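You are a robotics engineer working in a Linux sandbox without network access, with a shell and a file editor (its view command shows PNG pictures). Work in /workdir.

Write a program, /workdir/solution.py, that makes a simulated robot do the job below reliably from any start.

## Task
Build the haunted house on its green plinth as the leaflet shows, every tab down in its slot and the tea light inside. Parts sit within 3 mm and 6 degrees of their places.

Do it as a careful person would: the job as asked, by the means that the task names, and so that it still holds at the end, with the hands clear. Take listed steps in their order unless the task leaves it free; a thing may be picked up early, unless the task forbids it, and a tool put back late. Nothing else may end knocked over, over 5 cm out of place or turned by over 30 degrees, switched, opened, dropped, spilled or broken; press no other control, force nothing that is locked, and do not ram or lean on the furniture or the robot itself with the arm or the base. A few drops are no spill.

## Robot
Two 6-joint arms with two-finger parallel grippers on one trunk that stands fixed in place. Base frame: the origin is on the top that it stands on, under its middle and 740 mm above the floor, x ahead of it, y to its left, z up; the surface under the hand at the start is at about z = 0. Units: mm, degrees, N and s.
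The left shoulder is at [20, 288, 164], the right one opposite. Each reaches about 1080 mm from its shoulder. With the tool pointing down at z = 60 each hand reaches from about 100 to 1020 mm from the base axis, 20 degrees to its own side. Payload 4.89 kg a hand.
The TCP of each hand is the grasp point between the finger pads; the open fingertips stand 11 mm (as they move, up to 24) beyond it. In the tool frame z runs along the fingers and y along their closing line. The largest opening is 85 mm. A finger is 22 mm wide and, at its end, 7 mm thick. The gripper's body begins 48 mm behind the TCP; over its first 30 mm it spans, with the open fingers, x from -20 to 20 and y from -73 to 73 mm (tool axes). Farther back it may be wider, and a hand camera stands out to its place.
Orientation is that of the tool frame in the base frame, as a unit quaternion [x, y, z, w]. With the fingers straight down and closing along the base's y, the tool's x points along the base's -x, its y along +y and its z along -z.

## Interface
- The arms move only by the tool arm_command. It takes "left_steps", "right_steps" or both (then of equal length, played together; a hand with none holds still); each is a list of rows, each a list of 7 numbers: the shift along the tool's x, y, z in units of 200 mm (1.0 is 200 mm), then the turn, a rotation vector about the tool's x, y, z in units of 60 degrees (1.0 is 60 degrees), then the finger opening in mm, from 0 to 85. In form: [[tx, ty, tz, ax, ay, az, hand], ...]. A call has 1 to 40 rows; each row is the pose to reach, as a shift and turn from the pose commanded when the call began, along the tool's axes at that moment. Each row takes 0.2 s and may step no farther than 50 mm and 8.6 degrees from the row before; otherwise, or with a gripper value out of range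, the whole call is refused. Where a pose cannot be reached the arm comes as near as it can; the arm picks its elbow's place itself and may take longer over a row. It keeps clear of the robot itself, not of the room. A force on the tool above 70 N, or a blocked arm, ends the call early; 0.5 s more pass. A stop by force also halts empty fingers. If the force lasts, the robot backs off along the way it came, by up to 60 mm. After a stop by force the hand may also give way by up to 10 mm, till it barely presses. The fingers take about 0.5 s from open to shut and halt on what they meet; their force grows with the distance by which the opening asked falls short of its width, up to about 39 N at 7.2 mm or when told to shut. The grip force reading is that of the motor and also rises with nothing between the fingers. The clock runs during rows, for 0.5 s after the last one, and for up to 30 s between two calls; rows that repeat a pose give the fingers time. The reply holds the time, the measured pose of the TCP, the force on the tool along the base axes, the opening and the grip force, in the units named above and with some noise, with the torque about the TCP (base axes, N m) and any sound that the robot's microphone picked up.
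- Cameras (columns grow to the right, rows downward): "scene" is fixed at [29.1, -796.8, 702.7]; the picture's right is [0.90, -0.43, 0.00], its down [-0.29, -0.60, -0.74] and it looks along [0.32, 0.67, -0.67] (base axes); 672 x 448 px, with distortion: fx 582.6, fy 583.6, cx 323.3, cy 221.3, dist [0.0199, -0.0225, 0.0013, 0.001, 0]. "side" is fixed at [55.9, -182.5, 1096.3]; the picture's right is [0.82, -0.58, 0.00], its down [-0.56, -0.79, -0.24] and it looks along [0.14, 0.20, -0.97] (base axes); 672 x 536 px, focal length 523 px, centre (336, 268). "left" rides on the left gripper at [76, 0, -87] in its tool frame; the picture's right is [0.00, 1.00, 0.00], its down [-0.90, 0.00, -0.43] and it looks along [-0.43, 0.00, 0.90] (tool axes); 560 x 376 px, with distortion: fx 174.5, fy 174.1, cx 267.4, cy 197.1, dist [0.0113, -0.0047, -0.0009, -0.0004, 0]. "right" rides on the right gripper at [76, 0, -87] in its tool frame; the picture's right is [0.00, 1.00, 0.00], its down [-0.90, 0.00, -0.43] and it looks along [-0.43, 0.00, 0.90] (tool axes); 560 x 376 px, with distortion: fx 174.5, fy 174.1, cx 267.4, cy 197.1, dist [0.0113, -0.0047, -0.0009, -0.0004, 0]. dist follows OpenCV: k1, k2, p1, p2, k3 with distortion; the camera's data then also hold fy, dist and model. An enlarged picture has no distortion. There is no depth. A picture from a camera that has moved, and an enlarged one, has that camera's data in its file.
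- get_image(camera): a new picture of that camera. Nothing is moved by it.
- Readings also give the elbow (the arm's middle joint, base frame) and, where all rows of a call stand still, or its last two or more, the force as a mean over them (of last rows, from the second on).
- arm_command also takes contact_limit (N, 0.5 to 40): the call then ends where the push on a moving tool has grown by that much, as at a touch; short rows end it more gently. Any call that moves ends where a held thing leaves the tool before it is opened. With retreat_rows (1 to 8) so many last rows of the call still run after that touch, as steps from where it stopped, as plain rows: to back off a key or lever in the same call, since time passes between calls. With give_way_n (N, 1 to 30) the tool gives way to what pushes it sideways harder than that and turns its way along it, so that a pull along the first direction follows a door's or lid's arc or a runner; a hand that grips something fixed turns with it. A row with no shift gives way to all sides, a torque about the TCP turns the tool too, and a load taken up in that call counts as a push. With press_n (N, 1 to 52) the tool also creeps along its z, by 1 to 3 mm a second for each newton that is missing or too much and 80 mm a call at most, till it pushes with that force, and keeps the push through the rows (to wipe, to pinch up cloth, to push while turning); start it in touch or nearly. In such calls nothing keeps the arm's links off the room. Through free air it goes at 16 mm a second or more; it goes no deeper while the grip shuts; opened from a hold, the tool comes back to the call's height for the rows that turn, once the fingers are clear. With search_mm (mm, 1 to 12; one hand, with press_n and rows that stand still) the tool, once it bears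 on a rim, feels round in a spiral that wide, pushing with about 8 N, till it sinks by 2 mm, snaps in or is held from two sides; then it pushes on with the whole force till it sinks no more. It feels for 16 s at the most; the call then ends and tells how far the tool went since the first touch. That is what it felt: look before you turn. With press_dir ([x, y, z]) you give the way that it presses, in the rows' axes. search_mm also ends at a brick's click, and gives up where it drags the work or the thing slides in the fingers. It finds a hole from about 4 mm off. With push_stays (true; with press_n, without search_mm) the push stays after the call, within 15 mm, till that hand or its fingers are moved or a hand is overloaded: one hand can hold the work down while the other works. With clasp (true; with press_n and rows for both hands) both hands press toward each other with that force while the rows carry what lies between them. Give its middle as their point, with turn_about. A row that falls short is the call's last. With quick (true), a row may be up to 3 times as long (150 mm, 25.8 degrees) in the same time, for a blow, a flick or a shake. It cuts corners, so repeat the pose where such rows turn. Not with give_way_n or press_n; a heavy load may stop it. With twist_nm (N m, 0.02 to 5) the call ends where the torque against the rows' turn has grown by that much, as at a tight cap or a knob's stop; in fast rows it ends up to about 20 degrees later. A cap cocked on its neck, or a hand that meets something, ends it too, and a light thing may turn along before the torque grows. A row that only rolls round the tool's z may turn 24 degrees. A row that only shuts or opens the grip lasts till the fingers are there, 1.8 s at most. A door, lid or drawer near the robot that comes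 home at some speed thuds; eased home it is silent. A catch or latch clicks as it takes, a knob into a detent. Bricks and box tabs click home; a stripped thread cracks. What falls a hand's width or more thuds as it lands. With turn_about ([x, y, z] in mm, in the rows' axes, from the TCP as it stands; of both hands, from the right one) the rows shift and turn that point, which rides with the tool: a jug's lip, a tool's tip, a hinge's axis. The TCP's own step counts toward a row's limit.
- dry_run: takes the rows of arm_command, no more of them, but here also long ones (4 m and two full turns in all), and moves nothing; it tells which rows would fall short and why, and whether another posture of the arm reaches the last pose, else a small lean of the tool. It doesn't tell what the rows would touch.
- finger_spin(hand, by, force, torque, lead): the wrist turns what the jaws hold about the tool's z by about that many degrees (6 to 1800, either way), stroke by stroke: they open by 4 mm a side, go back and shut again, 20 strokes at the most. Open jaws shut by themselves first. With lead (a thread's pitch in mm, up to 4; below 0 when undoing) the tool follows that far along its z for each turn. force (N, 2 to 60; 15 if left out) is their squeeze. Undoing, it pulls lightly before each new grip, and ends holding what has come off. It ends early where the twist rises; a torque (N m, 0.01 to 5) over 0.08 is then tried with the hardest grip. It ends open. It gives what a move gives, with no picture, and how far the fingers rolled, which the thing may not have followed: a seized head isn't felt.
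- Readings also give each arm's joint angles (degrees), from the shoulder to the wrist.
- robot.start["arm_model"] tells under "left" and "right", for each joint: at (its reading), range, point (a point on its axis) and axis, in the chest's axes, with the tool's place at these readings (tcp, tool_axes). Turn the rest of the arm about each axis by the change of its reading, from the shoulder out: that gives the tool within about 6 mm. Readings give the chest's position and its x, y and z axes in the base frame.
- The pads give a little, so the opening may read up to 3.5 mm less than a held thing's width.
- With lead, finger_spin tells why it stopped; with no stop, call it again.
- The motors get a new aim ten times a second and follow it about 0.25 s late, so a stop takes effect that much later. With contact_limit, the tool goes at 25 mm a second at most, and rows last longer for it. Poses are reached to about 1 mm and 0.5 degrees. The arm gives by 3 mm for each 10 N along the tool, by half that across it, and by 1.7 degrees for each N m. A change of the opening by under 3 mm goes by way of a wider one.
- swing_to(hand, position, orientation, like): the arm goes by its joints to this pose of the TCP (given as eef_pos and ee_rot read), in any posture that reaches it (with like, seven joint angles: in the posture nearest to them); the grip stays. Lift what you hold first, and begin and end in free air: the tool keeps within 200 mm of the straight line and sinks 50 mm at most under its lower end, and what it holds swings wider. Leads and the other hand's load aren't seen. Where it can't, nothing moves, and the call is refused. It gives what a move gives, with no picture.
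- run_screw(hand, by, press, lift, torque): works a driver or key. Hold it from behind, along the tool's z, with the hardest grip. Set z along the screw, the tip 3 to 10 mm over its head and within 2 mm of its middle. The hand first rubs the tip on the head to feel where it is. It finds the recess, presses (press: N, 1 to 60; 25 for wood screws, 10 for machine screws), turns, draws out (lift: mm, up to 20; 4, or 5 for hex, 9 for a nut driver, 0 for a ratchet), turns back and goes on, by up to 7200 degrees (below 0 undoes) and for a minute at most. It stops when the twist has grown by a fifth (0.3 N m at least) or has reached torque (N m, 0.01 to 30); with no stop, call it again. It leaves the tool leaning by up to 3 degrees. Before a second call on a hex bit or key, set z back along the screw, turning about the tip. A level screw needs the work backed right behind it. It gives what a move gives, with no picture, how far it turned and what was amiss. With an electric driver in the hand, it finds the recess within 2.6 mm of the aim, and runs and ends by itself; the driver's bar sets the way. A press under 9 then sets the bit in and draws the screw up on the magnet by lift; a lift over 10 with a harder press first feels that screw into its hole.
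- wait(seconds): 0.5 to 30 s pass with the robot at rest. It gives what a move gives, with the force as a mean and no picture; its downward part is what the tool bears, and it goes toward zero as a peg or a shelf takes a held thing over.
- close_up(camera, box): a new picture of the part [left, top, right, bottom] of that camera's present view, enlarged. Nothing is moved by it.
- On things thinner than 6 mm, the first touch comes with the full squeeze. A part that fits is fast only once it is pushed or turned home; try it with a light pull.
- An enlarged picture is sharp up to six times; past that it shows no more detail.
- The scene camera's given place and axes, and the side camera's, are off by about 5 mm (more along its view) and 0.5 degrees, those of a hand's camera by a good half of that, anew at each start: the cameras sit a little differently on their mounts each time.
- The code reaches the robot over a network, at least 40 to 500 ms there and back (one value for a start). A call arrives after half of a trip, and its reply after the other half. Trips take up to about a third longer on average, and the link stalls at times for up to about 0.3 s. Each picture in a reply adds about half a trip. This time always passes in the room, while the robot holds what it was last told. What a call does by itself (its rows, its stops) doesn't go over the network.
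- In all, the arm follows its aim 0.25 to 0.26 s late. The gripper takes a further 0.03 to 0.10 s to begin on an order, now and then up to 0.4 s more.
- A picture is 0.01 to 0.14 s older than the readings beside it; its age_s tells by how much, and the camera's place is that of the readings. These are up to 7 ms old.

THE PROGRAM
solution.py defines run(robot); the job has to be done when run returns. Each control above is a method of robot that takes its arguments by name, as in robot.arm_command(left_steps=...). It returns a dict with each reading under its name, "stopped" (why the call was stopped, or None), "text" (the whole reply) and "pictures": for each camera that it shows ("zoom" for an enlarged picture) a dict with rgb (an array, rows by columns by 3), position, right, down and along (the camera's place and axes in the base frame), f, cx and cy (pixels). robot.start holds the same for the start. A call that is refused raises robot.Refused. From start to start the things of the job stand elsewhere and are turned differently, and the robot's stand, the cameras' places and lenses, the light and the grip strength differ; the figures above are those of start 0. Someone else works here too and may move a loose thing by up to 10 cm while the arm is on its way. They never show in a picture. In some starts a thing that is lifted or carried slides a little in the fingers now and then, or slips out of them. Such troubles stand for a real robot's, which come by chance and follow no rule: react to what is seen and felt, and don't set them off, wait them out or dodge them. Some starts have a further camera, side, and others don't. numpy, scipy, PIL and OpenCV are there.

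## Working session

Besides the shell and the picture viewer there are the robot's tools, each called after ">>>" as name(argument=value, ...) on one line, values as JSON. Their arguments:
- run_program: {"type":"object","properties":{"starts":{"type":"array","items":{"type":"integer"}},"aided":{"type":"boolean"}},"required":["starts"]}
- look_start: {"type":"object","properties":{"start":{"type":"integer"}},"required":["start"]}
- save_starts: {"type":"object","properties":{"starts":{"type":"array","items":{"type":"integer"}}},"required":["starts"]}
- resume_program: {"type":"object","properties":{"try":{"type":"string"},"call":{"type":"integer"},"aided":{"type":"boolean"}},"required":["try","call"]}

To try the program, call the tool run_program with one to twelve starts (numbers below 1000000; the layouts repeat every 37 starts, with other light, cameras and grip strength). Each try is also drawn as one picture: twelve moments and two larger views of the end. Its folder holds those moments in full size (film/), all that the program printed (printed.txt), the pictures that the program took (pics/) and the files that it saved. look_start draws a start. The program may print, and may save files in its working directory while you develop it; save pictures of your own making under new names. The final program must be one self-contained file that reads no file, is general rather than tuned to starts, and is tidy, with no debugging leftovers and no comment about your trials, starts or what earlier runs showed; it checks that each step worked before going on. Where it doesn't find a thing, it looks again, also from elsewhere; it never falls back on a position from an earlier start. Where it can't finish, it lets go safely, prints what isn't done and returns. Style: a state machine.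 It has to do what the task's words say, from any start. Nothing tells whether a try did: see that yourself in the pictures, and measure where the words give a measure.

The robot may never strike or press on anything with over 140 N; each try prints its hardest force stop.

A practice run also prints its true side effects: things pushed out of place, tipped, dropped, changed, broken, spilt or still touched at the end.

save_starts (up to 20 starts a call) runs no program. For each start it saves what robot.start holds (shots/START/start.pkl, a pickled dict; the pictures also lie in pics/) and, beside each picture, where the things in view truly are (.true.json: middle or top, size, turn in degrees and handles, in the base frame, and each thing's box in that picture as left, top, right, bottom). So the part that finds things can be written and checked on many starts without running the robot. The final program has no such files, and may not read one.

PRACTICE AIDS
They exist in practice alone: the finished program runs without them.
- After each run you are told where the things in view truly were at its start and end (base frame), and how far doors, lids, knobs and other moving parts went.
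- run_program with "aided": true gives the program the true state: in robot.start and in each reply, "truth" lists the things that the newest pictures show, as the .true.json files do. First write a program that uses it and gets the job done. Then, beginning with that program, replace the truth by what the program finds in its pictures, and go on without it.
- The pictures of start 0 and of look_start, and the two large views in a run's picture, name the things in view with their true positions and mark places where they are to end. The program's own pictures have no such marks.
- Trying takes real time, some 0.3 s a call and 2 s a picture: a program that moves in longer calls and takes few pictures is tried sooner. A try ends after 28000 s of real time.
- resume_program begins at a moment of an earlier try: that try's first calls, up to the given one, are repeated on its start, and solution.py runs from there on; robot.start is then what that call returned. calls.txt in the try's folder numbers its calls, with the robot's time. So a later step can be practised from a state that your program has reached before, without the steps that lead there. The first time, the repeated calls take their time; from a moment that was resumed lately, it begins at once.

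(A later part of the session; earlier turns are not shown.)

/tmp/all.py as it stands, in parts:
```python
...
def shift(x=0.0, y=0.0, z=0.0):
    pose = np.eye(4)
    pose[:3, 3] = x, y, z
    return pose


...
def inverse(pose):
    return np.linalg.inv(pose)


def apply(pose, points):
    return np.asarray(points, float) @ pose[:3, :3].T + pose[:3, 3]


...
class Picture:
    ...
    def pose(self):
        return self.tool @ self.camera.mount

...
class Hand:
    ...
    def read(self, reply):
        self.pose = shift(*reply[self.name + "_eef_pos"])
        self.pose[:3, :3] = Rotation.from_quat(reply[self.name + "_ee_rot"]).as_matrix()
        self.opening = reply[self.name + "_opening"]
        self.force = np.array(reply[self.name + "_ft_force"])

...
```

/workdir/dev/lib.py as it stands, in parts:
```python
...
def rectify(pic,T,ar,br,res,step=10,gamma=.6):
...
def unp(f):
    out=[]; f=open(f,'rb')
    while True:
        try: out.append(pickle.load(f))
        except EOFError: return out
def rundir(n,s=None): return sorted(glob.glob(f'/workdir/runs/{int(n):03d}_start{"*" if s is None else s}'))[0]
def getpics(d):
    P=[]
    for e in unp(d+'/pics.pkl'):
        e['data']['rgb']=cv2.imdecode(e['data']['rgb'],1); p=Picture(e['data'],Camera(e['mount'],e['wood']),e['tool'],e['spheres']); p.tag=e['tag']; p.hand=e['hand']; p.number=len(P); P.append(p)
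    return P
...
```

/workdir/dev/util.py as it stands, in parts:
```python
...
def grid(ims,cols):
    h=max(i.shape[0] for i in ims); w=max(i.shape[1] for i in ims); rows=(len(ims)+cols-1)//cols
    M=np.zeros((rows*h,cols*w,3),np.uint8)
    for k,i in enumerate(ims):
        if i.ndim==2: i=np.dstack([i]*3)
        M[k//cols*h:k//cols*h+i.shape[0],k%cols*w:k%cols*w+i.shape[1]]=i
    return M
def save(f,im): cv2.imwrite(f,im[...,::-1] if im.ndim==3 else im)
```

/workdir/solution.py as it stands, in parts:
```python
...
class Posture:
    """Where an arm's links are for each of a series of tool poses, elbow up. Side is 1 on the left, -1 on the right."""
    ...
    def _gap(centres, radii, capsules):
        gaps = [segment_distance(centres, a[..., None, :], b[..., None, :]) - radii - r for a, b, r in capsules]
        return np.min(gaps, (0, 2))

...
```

```bash
cd /workdir; cut -c1-220 runs/017_start1/log.txt | awk 'NR>18' | head -150
```

```text
  120 c43 LOCATE TEA LIGHT
  135 c47     fit tea light [16, 17] sup 0.78/0.55 n248 at [156.2 116.9   1.4] yaw -48.4 tilt 0.5 d [ 1.1  0.5  2.9 -0.1 -2.   0.6]
  135 c47 PICK TEA LIGHT
  135 c47   picking left direct cost 3.5 w37 o55 d21 tcp [-0.   0.  33.1] along [ 0.  0. -1.] at [156. 117.  34.] lean 0 1.9s
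  142 c50     fit tea light [18] sup 0.82/0.56 n124 at [156.1 116.8   1.2] yaw -48.4 tilt 0.5 d [ 0.  -0.1 -0.2 -0.1  0.2  0. ]
  152 c57      shut left 35.5 F [-0.5  0.9  3.1] [0.1 0.3 0.2]
  154 c58 CARRY TEA LIGHT
  156 c59   DEV DROP at [220.   82.8  99.2]
  158 c60   SETBACK it slipped out of the fingers
  158 c60 RECOVER TEA LIGHT
  203 c82     find plinth 19-27 sup 0.91/0.69 n1861 at [325.6  10.2  15. ] yaw -1.5 tilt 0.1 moved 0.1 3.7s
  203 c82     find holder 19-27 sup 0.93/0.64 n1880 at [268.8 290.7  65.9] yaw -84.5 tilt 0.0 moved 1.4 3.8s
  203 c82     find holder 19-27 sup 0.95/0.68 n2339 at [ 272.2 -280.3   53.1] yaw -91.3 tilt 0.0 moved 2.9 4.3s
  203 c82     find tea light 19-27 sup 0.84/0.60 n861 at [169.4  92.8  16.7] yaw 4.2 tilt 0.5  9.4s
  203 c82     find roof 19-27 sup 0.98/0.78 n1014 at [ 307.3 -196.1   49.4] yaw 166.5 tilt 7.7 moved 3.3 1.8s
  203 c82 LOCATE TEA LIGHT
  238 c87     fit tea light [28, 29] sup 0.75/0.58 n248 at [169.2  92.9   1. ] yaw 4.2 tilt 0.2 d [-0.1  0.3 -0.2  0.4 -0.  -0. ]
  238 c87 PICK TEA LIGHT
  238 c87   picking right direct cost 3.8 w37 o55 d21 tcp [-0.   0.  33.1] along [ 0.  0. -1.] at [169.  93.  34.] lean 0 1.7s
  252 c91     fit tea light [30] sup 0.81/0.61 n124 at [169.8  92.8   0.9] yaw 64.2 tilt 0.3 d [ 0.1 -0.5 -0.1  0.1  0.1  0.1]
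  262 c98      shut right 35.6 F [-0.9 -0.1 -0.8] [0.5 0.4 0. ]
  265 c99 CARRY TEA LIGHT
  270 c103     fit plinth [31] sup 0.98/0.74 n203 at [326.2  10.4  24.5] yaw -1.5 tilt 0.1 d [ 0.6  0.2  0.1 -0.   0.  -0.1]
  270 c103     fit plinth [32] sup 0.93/0.73 n262 at [325.5  10.4  24.5] yaw -1.5 tilt 0.1 d [-0.7 -0.  -0.   0.   0.   0. ]
  270 c103     fit tea light [31, 32] sup 0.83/0.58 n203 at [305.6  34.9  94.6] yaw -121.4 tilt 179.4 d [-0.1 -0.7  0.5 -0.6 -0.3 -0.1]
  270 c103 LOWER TEA LIGHT
  276 c107     fit plinth [33] sup 0.98/0.72 n178 at [325.7  10.3  24.7] yaw -1.6 tilt 0.1 d [-0.5 -0.1  0.2 -0.   0.  -0. ]
  276 c107     fit plinth [34] sup 0.92/0.71 n212 at [325.6  10.2  24.9] yaw -1.5 tilt 0.1 d [-0.1 -0.1  0.2 -0.   0.   0. ]
  276 c107     fit tea light [33, 34] sup 0.84/0.57 n204 at [304.8  35.1  66.4] yaw -121.5 tilt 179.6 d [ 0.  -0.1  0.  -0.3 -0.2  0. ]
  276 c107 SEAT TEA LIGHT
  279 c108      {} off [ 0.38  0.36  8.86  0.36 -0.    0.21] F [-0.2  0.9  0. ] open 35.6
  282 c109      {'press_n': 4} off [ 0.16  0.16 -0.24  0.15 -0.14  0.21] F [-1.4 -0.6  6.2] open 35.6
  282 c109 RELEASE TEA LIGHT
  285 c111 CHECK TEA LIGHT
  285 c113     fit plinth [35] sup 0.98/0.75 n213 at [325.8  10.1  24.4] yaw -1.6 tilt 0.1 d [ 0.1 -0.2 -0.3 -0.   0.   0. ]
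  285 c113     fit plinth [36] sup 0.93/0.73 n224 at [325.6  10.2  24.8] yaw -1.5 tilt 0.1 d [-0.1  0.1  0.4 -0.   0.   0.1]
  285 c113     fit tea light [35, 36] sup 0.91/0.66 n169 at [303.8  35.   24.6] yaw 58.9 tilt 0.6 d [-0.1  0.7  0.2 -0.5  0.4  0.5]
  285 c113 NEXT_STEP TEA LIGHT
  285 c113 LOCATE BACK GABLE
  294 c117     fit back gable [37, 38] sup 0.97/0.66 n188 at [297.1 393.6  16.7] yaw -84.8 tilt 0.3 d [ 0.3  1.   0.4  0.3 -0.1 -0.3]
  294 c117 PICK BACK GABLE
  294 c117   picking left direct cost 0.4 w5 o23 d45 tcp [-0.   0.  94.4] along [ 0.  0. -1.] at [297. 394. 111.] lean 0 0.5s
  298 c119     fit back gable [39] sup 0.99/0.92 n113 at [296.4 393.9  16.4] yaw 95.5 tilt 0.1 d [ 0.4  0.6 -0.3  0.3 -0.   0.3]
  306 c123      shut left 4.6 F [ 0.2 -0.3  0.1] [-0.3  0.4  0.4]
  308 c124 CARRY BACK GABLE
  314 c126       ! arm_command {} None heard: thud
  314 c126   DEV DROP at [297.2 328.4 271. ]
  316 c127   SETBACK it slipped out of the fingers
  316 c127 RECOVER BACK GABLE
  356 c148     find plinth 40-48 sup 0.95/0.66 n2422 at [325.4  10.3  28.6] yaw -1.5 tilt 0.1 moved 0.8 4.2s
  356 c148     find holder 40-48 sup 0.83/0.57 n3038 at [269.  290.4  66.5] yaw -84.4 tilt 0.0 moved 0.9 4.4s
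  356 c148     find holder 40-48 sup 0.93/0.62 n2468 at [ 272.6 -280.8   52.3] yaw -91.3 tilt 0.0 moved 1.0 4.2s
  356 c148     find back gable 40-48 sup 0.87/0.59 n555 at [312.7 274.6  67.7] yaw -84.7 tilt 5.5  9.1s
  356 c148     find roof 40-48 sup 0.93/0.74 n1205 at [ 307.6 -196.1   48.5] yaw 166.5 tilt 7.5 moved 1.0 1.9s
  356 c148 LOCATE BACK GABLE
  389 c152     fit back gable [49, 50] sup 0.95/0.76 n136 at [308.  274.   16.8] yaw -84.4 tilt 5.2 d [ 0.4  0.2 -0.1  0.4 -0.3  0.3]
  389 c152 PICK BACK GABLE
  389 c152   picking left direct cost 5.9 w5 o23 d7 tcp [ -0.    0.  131.9] along [ 0.  0. -1.] at [320. 275. 148.] lean 5 6.1s
  402 c155     fit back gable [51] sup 0.77/0.68 n100 at [308.4 273.7  16.6] yaw -84.4 tilt 5.3 d [ 0.3  0.3 -0.2 -0.1  0.1  0. ]
  412 c162      shut left 4.9 F [ 0.5 -0.1 -0.1] [-0.1  0.4 -0.2]
  414 c163 CARRY BACK GABLE
  422 c167     fit plinth [52] sup 0.87/0.74 n284 at [326.3  10.5  24.7] yaw -1.4 tilt 0.1 d [ 0.8  0.2 -0.4 -0.   0.   0. ]
  422 c167     fit plinth [53] sup 0.98/0.85 n255 at [325.8  10.3  24.5] yaw -1.4 tilt 0.1 d [-0.5 -0.3 -0.2 -0.   0.   0.1]
  422 c167     fit back gable [52, 53] sup 0.92/0.83 n175 at [305.6  72.3 212. ] yaw 178.9 tilt 179.9 d [-0.5  0.1 -0.3 -0.2 -0.  -0.4]
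  422 c167 LOWER BACK GABLE
  428 c171     fit plinth [54] sup 0.91/0.73 n260 at [326.2  10.   24.6] yaw -1.5 tilt 0.1 d [-0.1 -0.5 -0.2 -0.   0.  -0. ]
  428 c171     fit plinth [55] sup 0.95/0.81 n230 at [325.8  10.3  24.5] yaw -1.4 tilt 0.1 d [-0.4  0.3 -0.  -0.   0.   0.1]
  428 c171     fit back gable [54, 55] sup 0.93/0.86 n175 at [306.2  71.9 169.2] yaw 178.5 tilt 179.6 d [-0.3 -0.   0.2  0.   0.   0. ]
  428 c171 SEAT BACK GABLE
  432 c172      {} off [-0.31 -1.27 15.28 -0.17 -0.04 -0.13] F [ 0.  -0.1 -0.2] open 4.9
  433 c173      {} off [ 0.17 -0.46 16.58 -0.17 -0.04 -0.13] F [ 0.5  0.2 -0.6] open 4.9
  434 c174      {} off [ 0.16 -0.46 16.38 -0.17 -0.04  0.33] F [-0.8  0.2 -0.2] open 4.9
  435 c175      {} off [ 0.84  0.56 16.08 -0.17 -0.04 -0.13] F [ 0.4 -0.1 -0.5] open 4.9
  436 c176      {} off [ 0.27 -0.56 16.18 -0.17 -0.04 -0.13] F [ 0.6 -0.2 -0.3] open 4.9
  437 c177      {} off [-0.45 -0.08 17.38 -0.17 -0.04 -0.13] F [ 0.2  0.3 -0.3] open 4.9
  439 c178      {'press_n': 4} off [-0.03 -0.47 12.68 -0.17 -0.04 -0.13] F [-0.6  0.7  4. ] open 4.9
  456 c179       ! arm_command {'press_n': 8, 'search_mm': 3} None the left tool went since the first touch: [-2.2, -0.3, -0.6]
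  456 c179      {'press_n': 8, 'search_mm': 3} off [-1.19  0.27 11.88  0.18 -0.49  1.36] F [2.5 0.  9.5] open 4.9
  456 c179   SETBACK it does not go down into its seat
  456 c179 RECOVER BACK GABLE
  500 c196     find plinth 56-61 sup 0.91/0.66 n2150 at [325.1  10.2  28.3] yaw -1.5 tilt 0.1 moved 1.1 3.9s
  500 c196 CARRY BACK GABLE
  509 c200     fit plinth [62] sup 0.88/0.73 n282 at [326.   10.2  24.6] yaw -1.4 tilt 0.1 d [ 0.9 -0.  -0.3 -0.   0.   0. ]
  509 c200     fit plinth [63] sup 0.98/0.83 n221 at [325.9  10.   24.1] yaw -1.3 tilt 0.1 d [-0.1 -0.2 -0.4 -0.   0.   0.1]
  509 c200     fit back gable [62, 63] sup 0.92/0.81 n174 at [303.2  73.8 208.3] yaw 177.3 tilt 179.6 d [ 1.1  0.  -1.1 -0.1 -0.6 -0.1]
  509 c200 LOWER BACK GABLE
  517 c204     fit plinth [64] sup 0.92/0.74 n255 at [326.1  10.1  24.1] yaw -1.3 tilt 0.1 d [ 0.1 -0.1 -0.5 -0.   0.   0.1]
  517 c204     fit plinth [65] sup 0.94/0.76 n207 at [325.7  10.1  24.3] yaw -1.5 tilt 0.1 d [-0.4  0.   0.2  0.   0.  -0.2]
  517 c204     fit back gable [64, 65] sup 0.92/0.81 n174 at [306.5  73.8 165.7] yaw 176.9 tilt 179.0 d [-0.2 -0.1 -0.2  0.2  0.1  0.5]
  517 c204 SEAT BACK GABLE
  520 c205      {} off [-2.35  0.1  13.63 -0.07  0.58 -1.02] F [ 0.1  0.2 -0.7] open 4.9
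  521 c206      {} off [-0.96  0.34 13.93 -0.18  0.58 -0.45] F [ 0.7 -0.2 -0.3] open 4.9
  522 c207      {} off [-0.15  0.03 14.53 -0.07  0.59  0.13] F [ 0.8  0.  -0.4] open 4.9
  525 c208      {'press_n': 4} off [ 0.06 -0.16 13.73 -0.07  0.59  0.13] F [0.  0.5 2.8] open 4.9
  542 c209       ! arm_command {'press_n': 8, 'search_mm': 3} None the left tool went since the first touch: [1.8, 0.7, -0.8]
  542 c209      {'press_n': 8, 'search_mm': 3} off [ 1.34  0.37 12.73 -0.18  0.58  0.47] F [-2.8  0.7  8.4] open 4.9
  542 c209   SETBACK it does not go down into its seat
  542 c209 RECOVER BACK GABLE
  586 c225     find plinth 66-71 sup 0.89/0.65 n1921 at [325.3  10.1  28.1] yaw -1.5 tilt 0.1 moved 1.0 4.0s
  586 c225 CARRY BACK GABLE
  597 c230     fit plinth [72] sup 0.86/0.73 n283 at [326.   10.3  24.6] yaw -1.5 tilt 0.1 d [ 0.8  0.2  0.  -0.   0.  -0. ]
  597 c230     fit plinth [73] sup 0.97/0.81 n234 at [325.5   9.9  24.5] yaw -1.5 tilt 0.1 d [-0.5 -0.4 -0.1 -0.   0.   0. ]
  597 c230     fit back gable [72, 73] sup 0.93/0.80 n174 at [307.1  72.  208.7] yaw 178.4 tilt 179.5 d [-0.1 -0.  -0.8 -0.1  0.1 -0.2]
  597 c230 LOWER BACK GABLE
  603 c234     fit plinth [74] sup 0.93/0.75 n271 at [326.4  10.   24.6] yaw -1.5 tilt 0.1 d [ 0.3 -0.2 -0.  -0.   0.  -0. ]
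  603 c234     fit plinth [75] sup 0.96/0.78 n207 at [325.8  10.1  24.4] yaw -1.6 tilt 0.1 d [-0.5  0.  -0.2  0.   0.  -0.1]
  603 c234     fit back gable [74, 75] sup 0.93/0.80 n173 at [308.4  72.  165.7] yaw 178.1 tilt 179.6 d [-0.1 -0.  -0.   0.   0.   0.1]
  603 c234 SEAT BACK GABLE
  607 c235      {} off [ 1.13  0.71 13.    0.13 -0.25 -0.26] F [-0.2  0.   0.4] open 4.9
  608 c236      {} off [ 1.13  0.71 13.1   0.13 -0.25 -0.26] F [ 0.3 -1.2 -1.3] open 4.9
  609 c237      {} off [ 0.37 -0.21 13.9   0.13 -0.14 -0.26] F [ 0.1  0.6 -0.1] open 4.9
  611 c238      {'press_n': 4} off [-0.02 -0.42 12.8   0.13 -0.14 -0.26] F [-0.3  0.7  3. ] open 4.9
  628 c239       ! arm_command {'press_n': 8, 'search_mm': 3} None the left tool went since the first touch: [1.8, -1.2, -0.7]
  628 c239      {'press_n': 8, 'search_mm': 3} off [ 2.11 -2.05 12.1   0.01 -0.25 -1.06] F [-2.2  2.   8.6] open 4.9
  628 c239   SETBACK it does not go down into its seat
  628 c239 RECOVER BACK GABLE
  677 c257     find plinth 76-81 sup 0.90/0.68 n2354 at [325.3  10.3  28.5] yaw -1.5 tilt 0.1 moved 1.2 4.5s
  677 c257 PUT_DOWN BACK GABLE
  686 c258       short left [ 7.29 -1.21  1.54 -0.12 -0.11 -0.69] [302.8 489.  173.5] [0.5 1.2 0. ]
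  689 c260       ! arm_command {'contact_limit': 4} stopped in row 7 (left hand): the force on the tool changed by as much as was asked; the commanded pose now lies on the row's line, as far along as the tool got 
  689 c260       short left [-0.77  0.82 -7.26  0.12  0.1  -0.21] [341.  521.  142.3] [-0.2 -0.2  0.7]
  692 c262 RECOVER BACK GABLE
  736 c284     find plinth 82-90 sup 0.96/0.75 n1684 at [325.2  10.6  28.1] yaw -1.5 tilt 0.1 moved 0.5 3.1s
  736 c284     find holder 82-90 sup 0.78/0.51 n2068 at [269.1 290.6  66.7] yaw -84.5 tilt 0.0 moved 0.3 3.5s
  736 c284     find holder 82-90 sup 0.94/0.65 n2822 at [ 272.2 -280.5   52.6] yaw -91.2 tilt 0.0 moved 0.6 5.0s
  736 c284     find back gable 82-90 sup 0.91/0.72 n561 at [367.9 337.7  16.3] yaw 77.1 tilt 94.3 moved 173.2 12.2s
  736 c284     find door gable 82-90 sup 0.97/0.63 n523 at [339.6 589.9   4.2] yaw 179.3 tilt 90.3  8.6s
  736 c284     find roof 82-90 sup 0.98/0.81 n1037 at [ 307.4 -196.    49.1] yaw 166.6 tilt 7.6 moved 0.7 1.8s
  736 c284 LOCATE BACK GABLE
  773 c288     fit back gable [91, 92] sup 0.99/0.82 n220 at [318.4 348.8  19.6] yaw 77.1 tilt 94.6 d [-0.3 -0.6  0.2  0.2  0.  -0.2]
  773 c288 PICK BACK GABLE
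  773 c288   handover left direct cost 0.3 w5 o23 d45 tcp [-0.   0.  94.4] along [ 0.  0. -1.] at [ 241. -177.  192.] lean 59 0.2s
  773 c288   handover left direct cost 0.3 w5 o23 d45 tcp [-0.   0.  94.4] along [ 0.  0. -1.] at [400. 248. 132.] lean 59 0.2s
  773 c288   picking right indirect cost 10.6 w36 o54 d5 tcp [  0.   23.6 -11.3] along [-0.   -0.87  0.5 ] at [309. 352.  44.] lean 25 1.1s
  781 c291     fit back gable [93] sup 0.98/0.81 n88 at [318.5 348.3  19.1] yaw 76.9 tilt 94.5 d [-0.5 -0.4  0.2 -0.  -0.1  0.3]
  791 c298      shut right 36.0 F [-0.4 -0.6  0.6] [0.2 0.4 0.1]
  793 c299 HAND_OVER BACK GABLE
  796 c302     fit back gable [94, 95] sup 0.96/0.78 n160 at [315.3 349.4  92.8] yaw 168.2 tilt 154.7 d [-0.7 -0.1 -1.2  0.4  0.1 -0.3]
  796 c302   handover left direct cost 0.3 w5 o23 d45 tcp [-0.   0.  94.4] along [ 0.  0. -1.] at [400. 248. 132.] lean 60 0.2s
  818 c308     fit back gable [96, 97] sup 0.99/0.79 n183 at [399.5 158.7  92.3] yaw -90.6 tilt 120.1 d [-0.7 -0.4  1.1 -0.2 -0.   0.2]
  818 c309     fit back gable [98] sup 0.99/0.75 n114 at [399.8 167.9  83.9] yaw 180.0 tilt 59.9 d [-0.1 -0.5 -0.3 -0.2 -0.   0.4]
  829 c316      shut left 4.9 F [-1.3 -0.3  0.9] [ 0.   0.6 -1.5]
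  833 c318 CARRY BACK GABLE
  843 c323     fit plinth [99] sup 0.94/0.76 n274 at [326.   10.1  24.2] yaw -1.5 tilt 0.1 d [ 0.9 -0.5 -0.3 -0.   0.   0.1]
  843 c323     fit plinth [100] sup 0.96/0.79 n218 at [325.2  10.4  24.2] yaw -1.6 tilt 0.1 d [-0.9  0.4 -0.  -0.   0.  -0.2]
  843 c323     fit back gable [99, 100] sup 0.98/0.84 n171 at [305.1  72.1 170.9] yaw 178.8 tilt 179.4 d [ 0.6  0.2  0.8 -0.3  0.3 -0.4]
  843 c323 LOWER BACK GABLE
  849 c327     fit plinth [101] sup 0.94/0.75 n237 at [326.3  10.2  24.6] yaw -1.5 tilt 0.1 d [ 0.3  0.1  0.4 -0.   0.  -0. ]
  849 c327     fit plinth [102] sup 0.97/0.78 n204 at [325.5  10.3  24.4] yaw -1.7 tilt 0.1 d [-0.8  0.2 -0.3 -0.   0.  -0.2]
  849 c327     fit back gable [101, 102] sup 0.97/0.87 n171 at [307.2  72.9 130.2] yaw 178.2 tilt 179.5 d [-0.2 -0.  -0.3  0.1 -0.   0.2]
```

```bash
cd /workdir; cat dev/lib.py dev/show.py; ls runs/017_start1 runs/017_start1/film
```

```text
import glob,sys,pickle,time
sys.path.insert(0,'/workdir/dev')
exec(compile(''.join(open(p).read() for p in sorted(glob.glob('/workdir/src/p*.py'))),'/tmp/all.py','exec'))
open('/tmp/all.py','w').write(''.join(open(p).read() for p in sorted(glob.glob('/workdir/src/p*.py'))))
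from util import load_start,grid,save
np.set_printoptions(precision=2,suppress=True,linewidth=170)
def tcp(r,n):
    T=shift(*r[n+'_eef_pos']); T[:3,:3]=Rotation.from_quat(r[n+'_ee_rot']).as_matrix(); return T
def draw(pic,bodies,others=(),gamma=.7):
    im=(255*(pic.rgb/255)**gamma).astype(np.uint8).copy()
    for b in bodies:
        s=Sight(pic,b,[o for o in others if o is not b])
        if len(s.pixels)<1: continue
        off,w=s.measure(.8)
        for u,o,ww in zip(s.pixels,s.outline,w):
            cv2.circle(im,(int(u[0]*16),int(u[1]*16)),14,((0,255,255) if ww>.3 else (255,0,0)) if o else (255,255,0),-1,cv2.LINE_AA,4)
    return im
def rectify(pic,T,ar,br,res,step=10,gamma=.6):
    A,B=np.meshgrid(np.arange(*ar,res),np.arange(br[1],br[0],-res))
    im=sample(pic.rgb,pic.project(apply(T,np.stack([A,0*A,B],-1))))
    im=np.clip((im/255.)**gamma*255,0,255).astype(np.uint8)
    for x in range(int(np.ceil(ar[0]/step))*step,int(ar[1])+1,step):
        u=int(round((x-ar[0])/res))
        if u<im.shape[1]: im[::3,u]=(0,255,255); cv2.putText(im,str(x),(u+1,10),0,.35,(255,255,255))
    for y in range(int(np.ceil(br[0]/step))*step,int(br[1])+1,step):
        v=int(round((br[1]-y)/res))
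        if v<im.shape[0]: im[v,::3]=(0,255,255); cv2.putText(im,str(y),(0,v-1),0,.35,(255,255,255))
    return im
def loadlog(f):
    log=pickle.load(open(f,'rb')); cams={'left':Camera(CAMERA_MOUNT),'right':Camera(CAMERA_MOUNT)}
    for e in log: e['pic']=Picture(e['data'],cams[e['hand']],e['tool'],e['spheres'])
    return log,cams
def small(im,s): return cv2.resize(np.asarray(im,np.uint8),None,fx=s,fy=s,interpolation=cv2.INTER_AREA)
def unp(f):
    out=[]; f=open(f,'rb')
    while True:
        try: out.append(pickle.load(f))
        except EOFError: return out
def rundir(n,s=None): return sorted(glob.glob(f'/workdir/runs/{int(n):03d}_start{"*" if s is None else s}'))[0]
def getpics(d):
    P=[]
    for e in unp(d+'/pics.pkl'):
        e['data']['rgb']=cv2.imdecode(e['data']['rgb'],1); p=Picture(e['data'],Camera(e['mount'],e['wood']),e['tool'],e['spheres']); p.tag=e['tag']; p.hand=e['hand']; p.number=len(P); P.append(p)
    return P
SH={k.name:k.shape for k in STEPS}; SH.update(plinth=PLINTH,holder=HOLDER)
def fitshape(f):
    sh=SH[f['name']]; return sh.moved(f['frame']@inverse(sh.prisms[0].frame))
def showfit(P,f,scale=1):
    ims=[]
    for n,t,m in zip(f['pics'],f['tools'],f['mounts']):
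        p=P[n]; p.tool=t; p.camera.mount=m
        im=draw(p,[Body(fitshape(f),f['pose'])],[Body(SH[a],b) for a,b in f['others']]); cv2.putText(im,f'{n} {p.tag}',(3,14),0,.5,(255,255,0)); ims.append(small(im,scale))
    return ims
# show.py run start scale cols  items: pN (picture) or fN (fit whose last picture is N, non-plinth) or gN (plinth fit)
exec(open('/workdir/dev/lib.py').read())
d=rundir(sys.argv[1],sys.argv[2]); P=getpics(d); F=unp(d+'/fits.pkl'); sc=float(sys.argv[3]); ims=[]
for a in sys.argv[5:]:
    n=int(a[1:])
    if a[0]=='p':
        im=(255*(P[n].rgb/255)**.7).astype(np.uint8).copy(); cv2.putText(im,f'{n} {P[n].tag}',(3,14),0,.5,(255,255,0)); ims.append(small(im,sc))
    else: ims+=showfit(P,[f for f in F if f['pics'] and f['pics'][-1]==n and (f['name']=='plinth')==(a[0]=='g')][-1],sc)
save('/tmp/a.png',grid(ims,int(sys.argv[4])))
runs/017_start1:
calls.txt
film
film.png
fits.pkl
log.txt
pics
pics.pkl
printed.txt
solution.py
states.pkl

runs/017_start1/film:
00_0s.png
01_27s.png
02_80s.png
03_114s.png
04_148s.png
05_187s.png
06_258s.png
07_323s.png
08_428s.png
09_574s.png
10_716s.png
11_861s.png
```

```bash
cd /workdir; python3 dev/show.py 17 1 0.55 3 f53 f100 p49 p91; cut -c1-200 runs/017_start6/log.txt | awk 'NR>18' | grep -v "fit plinth" | head -70
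```

```text
  128 c44 LOCATE TEA LIGHT
  147 c48     fit tea light [16, 17] sup 0.71/0.50 n248 at [184.1 383.    0.3] yaw -97.3 tilt 0.7 d [ 0.  -0.7 -2.2  0.4  0.8 -0.9]
  147 c48 PICK TEA LIGHT
  147 c48   picking right direct cost 7.0 w37 o55 d20 tcp [ 0.3  0.  34.5] along [ 0.26  0.   -0.97] at [184. 383.  35.] lean 14 16.6s
  174 c52     fit tea light [18] sup 0.89/0.58 n45 at [184.  382.8   0.2] yaw -157.3 tilt 0.6 d [ 0.1  0.1 -0.1 -0.1 -0.1  0. ]
  178 c54       ! arm_command {'contact_limit': 5} None right hand out of reach, approached as far as the arm can: row 5 (row 5: the arm would meet the robot's body; short by 11.0 mm and 0.0 degrees)
  178 c54       short right [ -0.39   0.6  -10.6    0.1    0.18   0.11] [186.5 382.8  47. ] [-0.7  0.  -0.3]
  181 c56   SETBACK the fingers did not get hold of it
  181 c56 RECOVER TEA LIGHT
  256 c85     find plinth 19-27 sup 0.95/0.72 n1211 at [365.9  32.9  13.9] yaw -12.0 tilt 0.0 moved 0.6 1.9s
  256 c85     find holder 19-27 sup 0.87/0.58 n2941 at [273.1 300.2  65.6] yaw -90.0 tilt 0.0 moved 2.0 4.5s
  256 c85     find holder 19-27 sup 0.88/0.63 n2294 at [ 273.3 -279.7   52.1] yaw -90.1 tilt 0.0 moved 1.5 4.0s
  256 c85     find tea light 19-27 sup 0.73/0.47 n723 at [184.1 383.4  16.6] yaw -96.3 tilt 0.7 moved 0.9 1.3s
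  256 c85     find roof 19-27 sup 0.90/0.63 n975 at [ 178.3 -169.3   47.3] yaw -63.1 tilt 7.9 moved 2.4 1.7s
  256 c85 LOCATE TEA LIGHT
  284 c89     fit tea light [28, 29] sup 0.74/0.48 n248 at [183.9 383.4   0.6] yaw -99.0 tilt 0.3 d [ 0.2 -0.4 -0.4 -0.4 -0.3 -2.7]
  284 c89 PICK TEA LIGHT
  284 c89   picking right direct cost 9.7 w37 o55 d20 tcp [ 0.3  0.  34.5] along [ 0.26  0.   -0.97] at [184. 383.  35.] lean 14 24.4s
  322 c94     fit tea light [30] sup 0.84/0.59 n44 at [184.6 383.    0.5] yaw -159.0 tilt 0.6 d [-0.5  0.7 -0.2 -0.3  0.1 -0. ]
  326 c96       ! arm_command {'contact_limit': 5} None right hand out of reach, approached as far as the arm can: row 5 (row 5: the arm would meet the robot's body; short by 9.0 mm and 0.0 degrees)
  326 c96       short right [-0.18 -0.65 -8.93 -0.02  0.16  0.15] [186.6 384.   45.6] [ 0.6 -0.4  0.7]
  329 c98   SETBACK the fingers did not get hold of it
  329 c98 RECOVER TEA LIGHT
  392 c124     find plinth 31-39 sup 0.98/0.78 n2072 at [365.7  32.8  14.9] yaw -12.0 tilt 0.0 moved 1.0 3.1s
  392 c124     find holder 31-39 sup 0.90/0.55 n3079 at [273.1 300.1  64.8] yaw -90.0 tilt 0.0 moved 0.8 4.6s
  392 c124     find holder 31-39 sup 0.90/0.53 n2377 at [ 272.9 -279.3   52.1] yaw -90.1 tilt 0.0 moved 0.5 4.0s
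  392 c124     find tea light 31-39 sup 0.75/0.54 n728 at [183.6 383.1  15.5] yaw -98.6 tilt 0.3 moved 0.8 1.3s
  392 c124     find roof 31-39 sup 0.95/0.63 n960 at [ 178.7 -168.8   47.6] yaw -62.9 tilt 7.8 moved 0.6 1.7s
  392 c124 LOCATE TEA LIGHT
  424 c129     fit tea light [40, 41] sup 0.74/0.50 n248 at [183.8 383.4   0.1] yaw -100.1 tilt 0.3 d [-0.4  0.1  0.2 -0.2  0.6 -1.6]
  424 c129 PICK TEA LIGHT
  424 c129   picking right direct cost 8.3 w37 o55 d20 tcp [-0.3  0.  34.5] along [-0.26  0.   -0.97] at [184. 383.  35.] lean 15 21.4s
  458 c133     fit tea light [42] sup 0.75/0.57 n61 at [184.2 383.    0.1] yaw -10.0 tilt 0.2 d [ 0.4 -0.3 -0.  -0.3  0.1  0.1]
  470 c140      shut right 35.7 F [-0.2  0.4 -0.1] [ 0.3 -1.1 -0.5]
  473 c141 CARRY TEA LIGHT
  478 c143       ! arm_command {} None heard: thud
  478 c143   DEV DROP at [215.2 320.1 176.3]
  480 c144   SETBACK it slipped out of the fingers
  480 c144 RECOVER TEA LIGHT
  535 c167     find plinth 43-51 sup 0.95/0.78 n1517 at [365.4  32.7  14.2] yaw -11.9 tilt 0.0 moved 0.8 2.6s
  535 c167     find holder 43-51 sup 0.91/0.58 n3479 at [273.1 300.2  65.4] yaw -90.1 tilt 0.0 moved 0.6 5.5s
  535 c167     find holder 43-51 sup 0.81/0.51 n2963 at [ 273.6 -279.9   51.7] yaw -90.1 tilt 0.0 moved 1.0 5.1s
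  535 c167     find tea light 43-51 sup 0.75/0.44 n862 at [135.9 330.2  15.4] yaw -81.7 tilt 1.1  8.7s
  535 c167     find roof 43-51 sup 0.83/0.59 n1003 at [ 179.  -169.2   46.9] yaw -63.1 tilt 7.9 moved 0.8 1.7s
  535 c167 LOCATE TEA LIGHT
  571 c172     fit tea light [52, 53] sup 0.73/0.53 n248 at [136.2 329.5   0.5] yaw -82.3 tilt 0.3 d [ 0.5  0.1  0.7 -0.6  1.3 -0.6]
  571 c172 PICK TEA LIGHT
  571 c172   picking left direct cost 6.3 w37 o55 d16 tcp [12.4  0.  30.8] along [-0.71  0.   -0.71] at [138. 317.  31.] lean 45 18.6s
  601 c176     fit tea light [54] sup 0.83/0.63 n124 at [135.8 329.    0.1] yaw -82.2 tilt 0.2 d [ 0.4 -0.5 -0.4 -0.1 -0.3  0.1]
  612 c183      shut left 35.7 F [0.  0.7 0.8] [ 0.  -0.4  0.2]
  614 c184       ! arm_command {} None left hand out of reach, approached as far as the arm can: row 2 (row 2: the arm would meet the robot's body; short by 3.0 mm and 0.0 degrees)
  614 c184       short left [-40.25  -0.22  40.02  -0.14  -0.21   0.04] [137.2 316.5  33.9] [0.2 0.  0.3]
  614 c184   SETBACK it did not come free
  614 c184 RECOVER TEA LIGHT
  615 c185       ! arm_command {'contact_limit': 15} None left hand out of reach, approached as far as the arm can: row 1 (row 1: the arm would meet the robot's body; short by 13.0 mm and 0.0 degrees)
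  615 c185       short left [-49.2    0.12  49.79  -0.     0.    -0.  ] [137.2 316.6  33.9] [-1.5 -0.7  0.5]
  649 c200     find plinth 55-60 sup 0.82/0.63 n1636 at [366.1  32.9  14.6] yaw -11.9 tilt 0.0 moved 0.9 2.7s
  649 c200 CARRY TEA LIGHT
  655 c202       ! arm_command {} None left hand out of reach, approached as far as the arm can: row 1 (row 1: the arm would meet the robot's body; short by 23.0 mm and 0.0 degrees)
  655 c202       short left [192.8   48.84 290.05 -28.45  -0.08  28.76] [137.2 316.9  34.9] [0.3 0.  0.3]
  655 c202   SETBACK the hand did not get to its seat
  655 c202 RECOVER TEA LIGHT
  656 c203       ! arm_command {'contact_limit': 15} None left hand out of reach, approached as far as the arm can: row 1 (row 1: the arm would meet the robot's body; short by 11.0 mm and 0.0 degrees)
  656 c203       short left [-49.27   0.11  49.72  -0.     0.    -0.  ] [137.2 316.9  34.9] [0.3 0.5 0. ]
  693 c219     find plinth 61-66 sup 0.93/0.72 n2055 at [366.   32.7  14.4] yaw -11.9 tilt 0.0 moved 0.4 3.5s
  693 c219 CARRY TEA LIGHT
  698 c220       ! arm_command {} None left hand out of reach, approached as far as the arm can: row 1 (row 1: the arm would meet the robot's body; short by 23.0 mm and 0.0 degrees)
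  698 c220       short left [193.06  49.13 289.96 -28.46  -0.08  28.77] [137.2 316.9  34.9] [ 0.1 -0.3  0.3]
  698 c220   SETBACK the hand did not get to its seat
```

View /tmp/a.png

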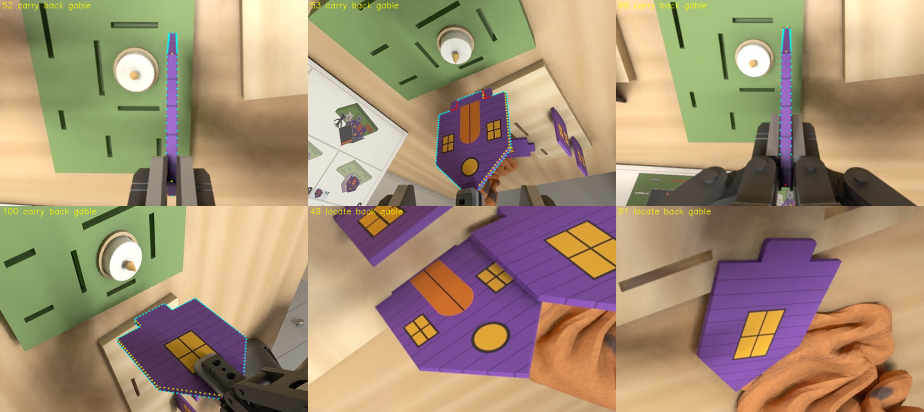

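```bash
cd /workdir; cat > /tmp/v1.py <<'E'
exec(open('/workdir/dev/lib.py').read())
S=unp(rundir(17,6)+'/states.pkl')
for s in S: print(s['call'],s['state'],[h['pose'][:3,3].round() for h in s['hands']])
E
python3 /tmp/v1.py | head -30; sed -n '52,56p;180,186p' runs/017_start6/calls.txt | cut -c1-400; cat dev/fake.py | head -60
```

```text
0 survey [array([515., 222., 298.]), array([ 509., -236.,  270.])]
44 next_step [array([261., 150., 549.]), array([280.,  35., 185.])]
44 locate [array([261., 150., 549.]), array([280.,  35., 185.])]
48 pick [array([185., 270., 135.]), array([280.,  35., 185.])]
56 recover [array([120., 229., 441.]), array([195., 385.,  79.])]
85 locate [array([338., 228., 331.]), array([321., -79., 340.])]
89 pick [array([188., 268., 132.]), array([321., -79., 340.])]
98 recover [array([119., 233., 442.]), array([197., 386.,  80.])]
124 locate [array([260.,  80., 340.]), array([261., -80., 339.])]
129 pick [array([281., 439., 131.]), array([261., -80., 339.])]
141 carry [array([120., 230., 440.]), array([185., 383.,  93.])]
144 recover [array([121., 229., 440.]), array([216., 321., 176.])]
167 locate [array([291., 130., 340.]), array([ 290., -131.,  339.])]
172 pick [array([171., 266., 142.]), array([ 290., -131.,  339.])]
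184 recover [array([137., 316.,  34.]), array([ 290., -131.,  340.])]
200 carry [array([137., 317.,  35.]), array([320., -80., 339.])]
202 recover [array([137., 317.,  35.]), array([ 341., -232.,  330.])]
219 carry [array([137., 317.,  35.]), array([260., -80., 340.])]
52 174.1 s close_up
53 175.6 s arm_command
54 178.0 s arm_command
55 179.4 s arm_command
56 181.1 s arm_command
180 608.3 s arm_command
181 609.6 s arm_command
182 610.8 s arm_command
183 612.5 s arm_command
184 613.7 s arm_command
185 614.8 s arm_command
186 616.9 s arm_command
class FakeRobot:
    def __init__(s,start): s.start=start
def fake(s):
    d,T=load_start(s); r=FakeRobot(d)
    L,R=Hand(r,'left',1),Hand(r,'right',-1); L.other,R.other=R,L
    scene=Scene(); P=lambda n,z: shift(*T[n]['centre'][:2],z)@turn(z=T[n]['yaw'])
    scene.put_stand(scene.plinth,P('house plinth',24))
    for st,n,alt in zip(scene.stands[1:],('wall holder','figure holder'),((BACK_GABLE,'back gable'),(TREE,'bare tree'))):
        scene.put_stand(st,P(n,16) if n in T else P(alt[1],16)@inverse(st.seats[alt[0]]))
    scene.parts[ROOF].pose=P('house roof',T['house roof']['centre'][2]+15.2); scene.parts[TEA_LIGHT].pose=P('battery tea light',T['battery tea light']['centre'][2]-18)
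    for c,n in zip(scene.cloths,('purple t-shirt','orange t-shirt')):
        if n in T: c.pose=shift(*T[n]['centre'][:2])
    return scene,Driver(scene),(L,R),T
```

```bash
cd /workdir; cat > /tmp/v2.py <<'E'
exec(open('/workdir/dev/lib.py').read())
d=rundir(17,1); P=getpics(d); F=unp(d+'/fits.pkl')
ims=[]
for n in (53,100):
    f=[f for f in F if f['pics'] and f['pics'][-1]==n and f['name']!='plinth'][-1]
    p=P[n]; p.tool=f['tools'][-1]; p.camera.mount=f['mounts'][-1]
    T=f['pose']@f['frame']
    side=np.sign(apply(inverse(T),p.pose[:3,3])[1])
    ims.append(rectify(p,T@shift(y=2.5*side),(-50,50),(-15,118),0.22,10,0.7))
save('/tmp/a.png',grid(ims,2))
E
python3 /tmp/v2.py
```

```text
(no output)
```

View /tmp/a.png

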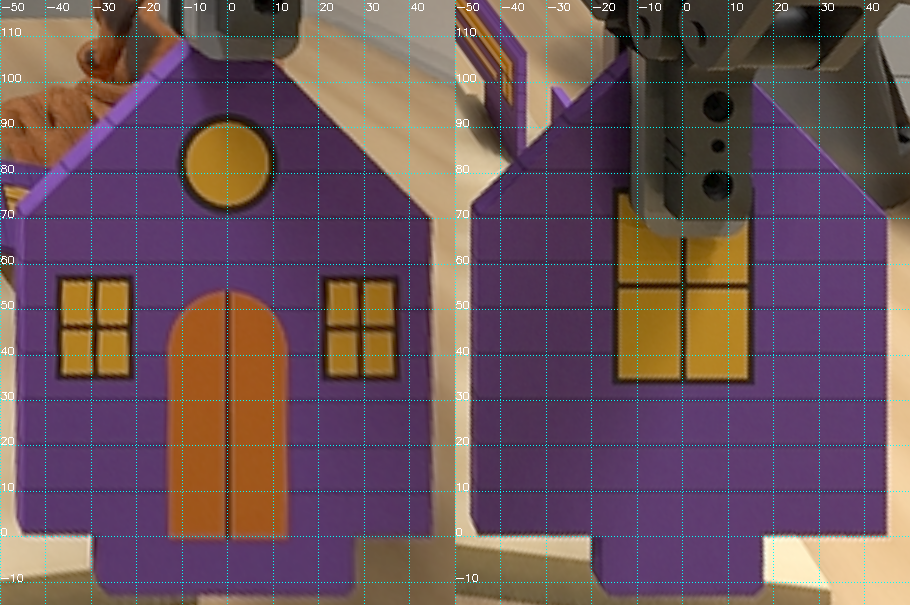

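```bash
cd /workdir; grep -l dry_run dev/*.py runs/*/solution.py | head; grep -rh -i -A2 "dry" runs/00[3-9]*/printed.txt runs/01[01]*/printed.txt 2>/dev/null | cut -c1-400 | head -12; grep -rh "would meet\|out of reach" runs/*/log.txt runs/*/printed.txt | cut -c1-260 | sed 's/.*row [0-9]*://' | sort | uniq -c | sort -rn | head -20
cat > /tmp/v1.py <<'E'
exec(open('/workdir/dev/lib.py').read())
S={s['call']:s for s in unp(rundir(17,6)+'/states.pkl')}
def report(side,pose,opening,opose):
    p=Posture(side,pose,opening); o=Posture(-side,opose,85)
    front=p.hand_radii<30
    print('joint',p.joint_room,'hand-trunk',[p._gap(p.hand,p.hand_radii,[c]).round(1) for c in p.trunk],'hand-limbs',[p._gap(p.hand[:,front],p.hand_radii[front],[c]).round(1) for c in p.limbs[:2]])
    print('   other',[p._gap(p.hand,p.hand_radii,[c]).round(1) for c in o.trunk+o.limbs],'arm',[p._gap(p.arm,p.arm_radii,[c]).round(1) for c in o.trunk+o.limbs])
    print('   limbs-trunk',[[p._gap(np.linspace(a,b,9,axis=1),r,[c]).round(1)[0] for c in p.trunk] for a,b,r in p.limbs[1:]])
for c in (56,98):
    h=S[c]['hands']; T=h[1]['pose']
    for dz in (33,44):
        print(c,(T@shift(z=dz))[:3,3]); report(-1,T@shift(z=dz),55,h[0]['pose'])
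h=S[141]['hands']; print('ok'); report(-1,shift(z=-58)@h[1]['pose'],55,h[0]['pose'])
h=S[184]['hands']
for dz in (-3,0,3,10): print(dz); report(1,shift(z=dz)@h[0]['pose'],36,h[1]['pose'])
E
python3 /tmp/v1.py
```

```text
dev/base.py
dev/e11.py
dev/e7.py
runs/007_start3/solution.py
runs/008_start3/solution.py
runs/009_start3/solution.py
runs/010_start3/solution.py
runs/010_start5/solution.py
runs/011_start3/solution.py
runs/012_start0/solution.py
      2  the arm would meet the robot's body; short by 23.0 mm and 0.0 degrees)
      2  the arm would meet the robot's body; short by 11.0 mm and 0.0 degrees)
      1  the arm would meet the robot's body; short by 9.0 mm and 10.0 degrees; no clear posture reaches the last pose from here; it does with the tool turned by [0.0, 15.0, 0.0] degrees about 
      1  the arm would meet the robot's body; short by 9.0 mm and 0.0 degrees)
      1  the arm would meet the robot's body; short by 7.0 mm and 0.0 degrees; no clear posture reaches the last pose from here; it does with the tool turned by [-15.0, 0.
      1  the arm would meet the robot's body; short by 6.0 mm and 0.0 degrees; no clear posture reaches the last pose from here)
      1  the arm would meet the robot's body; short by 5.0 mm and 0.0 degrees; no clear posture reaches the last pose from here; it does with the tool turned by [-11.0, 11.0, 
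      1  the arm would meet the robot's body; short by 4.0 mm and 0.0 degrees; no clear posture reaches the last pose from here; it does with the tool turned by [0.0, 15.
      1  the arm would meet the robot's body; short by 3.0 mm and 0.0 degrees)
      1  the arm would meet the robot's body; short by 13.0 mm and 0.0 degrees)
      1  the arm would meet the other arm; short by 41.0 mm and 0.0 degrees; no clear posture reaches the last pose from here; it does with the tool turned by [0.0, 30.0, 0.0] degrees about the base axes)
56 [187.3  382.52  46.64]
joint [32.9] hand-trunk [array([698.4]), array([685.9]), array([398.7])] hand-limbs [array([405.8]), array([155.9])]
   other [array([39.3]), array([37.]), array([127.5]), array([396.]), array([313.6]), array([321.3]), array([354.2])] arm [array([103.5]), array([111.3]), array([157.5]), array([396.4]), array([313.5]), array([321.]), array([292.4])]
   limbs-trunk [[np.float64(312.4), np.float64(320.0), np.float64(37.0)], [np.float64(641.5), np.float64(641.8), np.float64(298.0)], [np.float64(634.8), np.float64(623.0), np.float64(278.1)]]
56 [184.73 381.56  35.99]
joint [34.05] hand-trunk [array([696.9]), array([685.]), array([398.])] hand-limbs [array([408.1]), array([156.])]
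   other [array([36.8]), array([36.7]), array([125.8]), array([397.8]), array([321.1]), array([330.4]), array([362.3])] arm [array([96.5]), array([103.6]), array([149.9]), array([399.]), array([322.1]), array([324.]), array([293.])]
   limbs-trunk [[np.float64(312.5), np.float64(320.0), np.float64(37.0)], [np.float64(638.4), np.float64(638.4), np.float64(298.0)], [np.float64(631.7), np.float64(619.6), np.float64(278.1)]]
98 [188.71 383.48  47.67]
joint [32.73] hand-trunk [array([698.5]), array([685.5]), array([398.8])] hand-limbs [array([406.3]), array([156.6])]
   other [array([40.2]), array([37.9]), array([127.1]), array([401.8]), array([317.4]), array([324.]), array([353.])] arm [array([106.1]), array([113.8]), array([157.1]), array([401.1]), array([316.7]), array([323.6]), array([295.7])]
   limbs-trunk [[np.float64(312.4), np.float64(320.0), np.float64(37.0)], [np.float64(642.0), np.float64(642.3), np.float64(298.0)], [np.float64(635.3), np.float64(623.5), np.float64(278.1)]]
98 [186.08 382.57  37.03]
joint [33.87] hand-trunk [array([697.]), array([684.6]), array([398.1])] hand-limbs [array([408.7]), array([156.7])]
   other [array([38.1]), array([37.4]), array([125.3]), array([403.4]), array([324.8]), array([333.]), array([361.1])] arm [array([99.]), array([106.1]), array([149.4]), array([403.4]), array([325.1]), array([326.4]), array([296.3])]
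   limbs-trunk [[np.float64(312.5), np.float64(320.0), np.float64(37.0)], [np.float64(638.9), np.float64(639.0), np.float64(298.0)], [np.float64(632.2), np.float64(620.1), np.float64(278.1)]]
ok
joint [43.56] hand-trunk [array([682.]), array([661.8]), array([390.6])] hand-limbs [array([426.7]), array([152.9])]
   other [array([36.9]), array([36.6]), array([128.1]), array([417.6]), array([329.7]), array([335.]), array([353.1])] arm [array([109.1]), array([115.1]), array([149.1]), array([418.9]), array([341.8]), array([319.5]), array([285.9])]
   limbs-trunk [[np.float64(311.4), np.float64(320.0), np.float64(37.0)], [np.float64(608.0), np.float64(607.8), np.float64(298.0)], [np.float64(601.2), np.float64(588.3), np.float64(279.0)]]
-3
joint [6.49] hand-trunk [array([38.8]), array([53.4]), array([88.8])] hand-limbs [array([384.2]), array([52.6])]
   other [array([460.3]), array([358.1]), array([375.2]), array([574.4]), array([481.2]), array([395.3]), array([380.1])] arm [array([474.8]), array([370.]), array([387.2]), array([583.7]), array([505.]), array([418.6]), array([403.4])]
   limbs-trunk [[np.float64(90.1), np.float64(98.6), np.float64(37.0)], [np.float64(92.8), np.float64(98.6), np.float64(93.0)], [np.float64(127.1), np.float64(91.4), np.float64(78.4)]]
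0
joint [6.71] hand-trunk [array([38.8]), array([53.3]), array([87.4])] hand-limbs [array([382.9]), array([52.6])]
   other [array([460.5]), array([358.5]), array([375.5]), array([572.9]), array([479.3]), array([393.]), array([377.8])] arm [array([474.9]), array([370.3]), array([387.5]), array([582.5]), array([503.1]), array([416.5]), array([401.1])]
   limbs-trunk [[np.float64(91.2), np.float64(100.0), np.float64(37.0)], [np.float64(94.0), np.float64(100.0), np.float64(94.3)], [np.float64(128.3), np.float64(93.1), np.float64(79.9)]]
3
joint [6.93] hand-trunk [array([38.8]), array([53.3]), array([86.])] hand-limbs [array([381.7]), array([52.6])]
   other [array([460.8]), array([358.9]), array([375.9]), array([571.4]), array([477.4]), array([390.8]), array([375.4])] arm [array([475.]), array([370.5]), array([387.7]), array([581.2]), array([501.2]), array([414.4]), array([398.8])]
   limbs-trunk [[np.float64(92.3), np.float64(101.5), np.float64(37.0)], [np.float64(95.3), np.float64(101.5), np.float64(95.7)], [np.float64(129.5), np.float64(94.9), np.float64(81.4)]]
10
joint [7.46] hand-trunk [array([38.8]), array([53.5]), array([83.])] hand-limbs [array([378.7]), array([52.6])]
   other [array([461.3]), array([359.9]), array([376.9]), array([567.9]), array([473.]), array([385.5]), array([370.])] arm [array([475.4]), array([371.2]), array([388.4]), array([578.4]), array([496.8]), array([409.5]), array([393.4])]
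   limbs-trunk [[np.float64(95.1), np.float64(105.2), np.float64(37.0)], [np.float64(98.4), np.float64(105.2), np.float64(98.9)], [np.float64(132.6), np.float64(99.1), np.float64(85.0)]]
```

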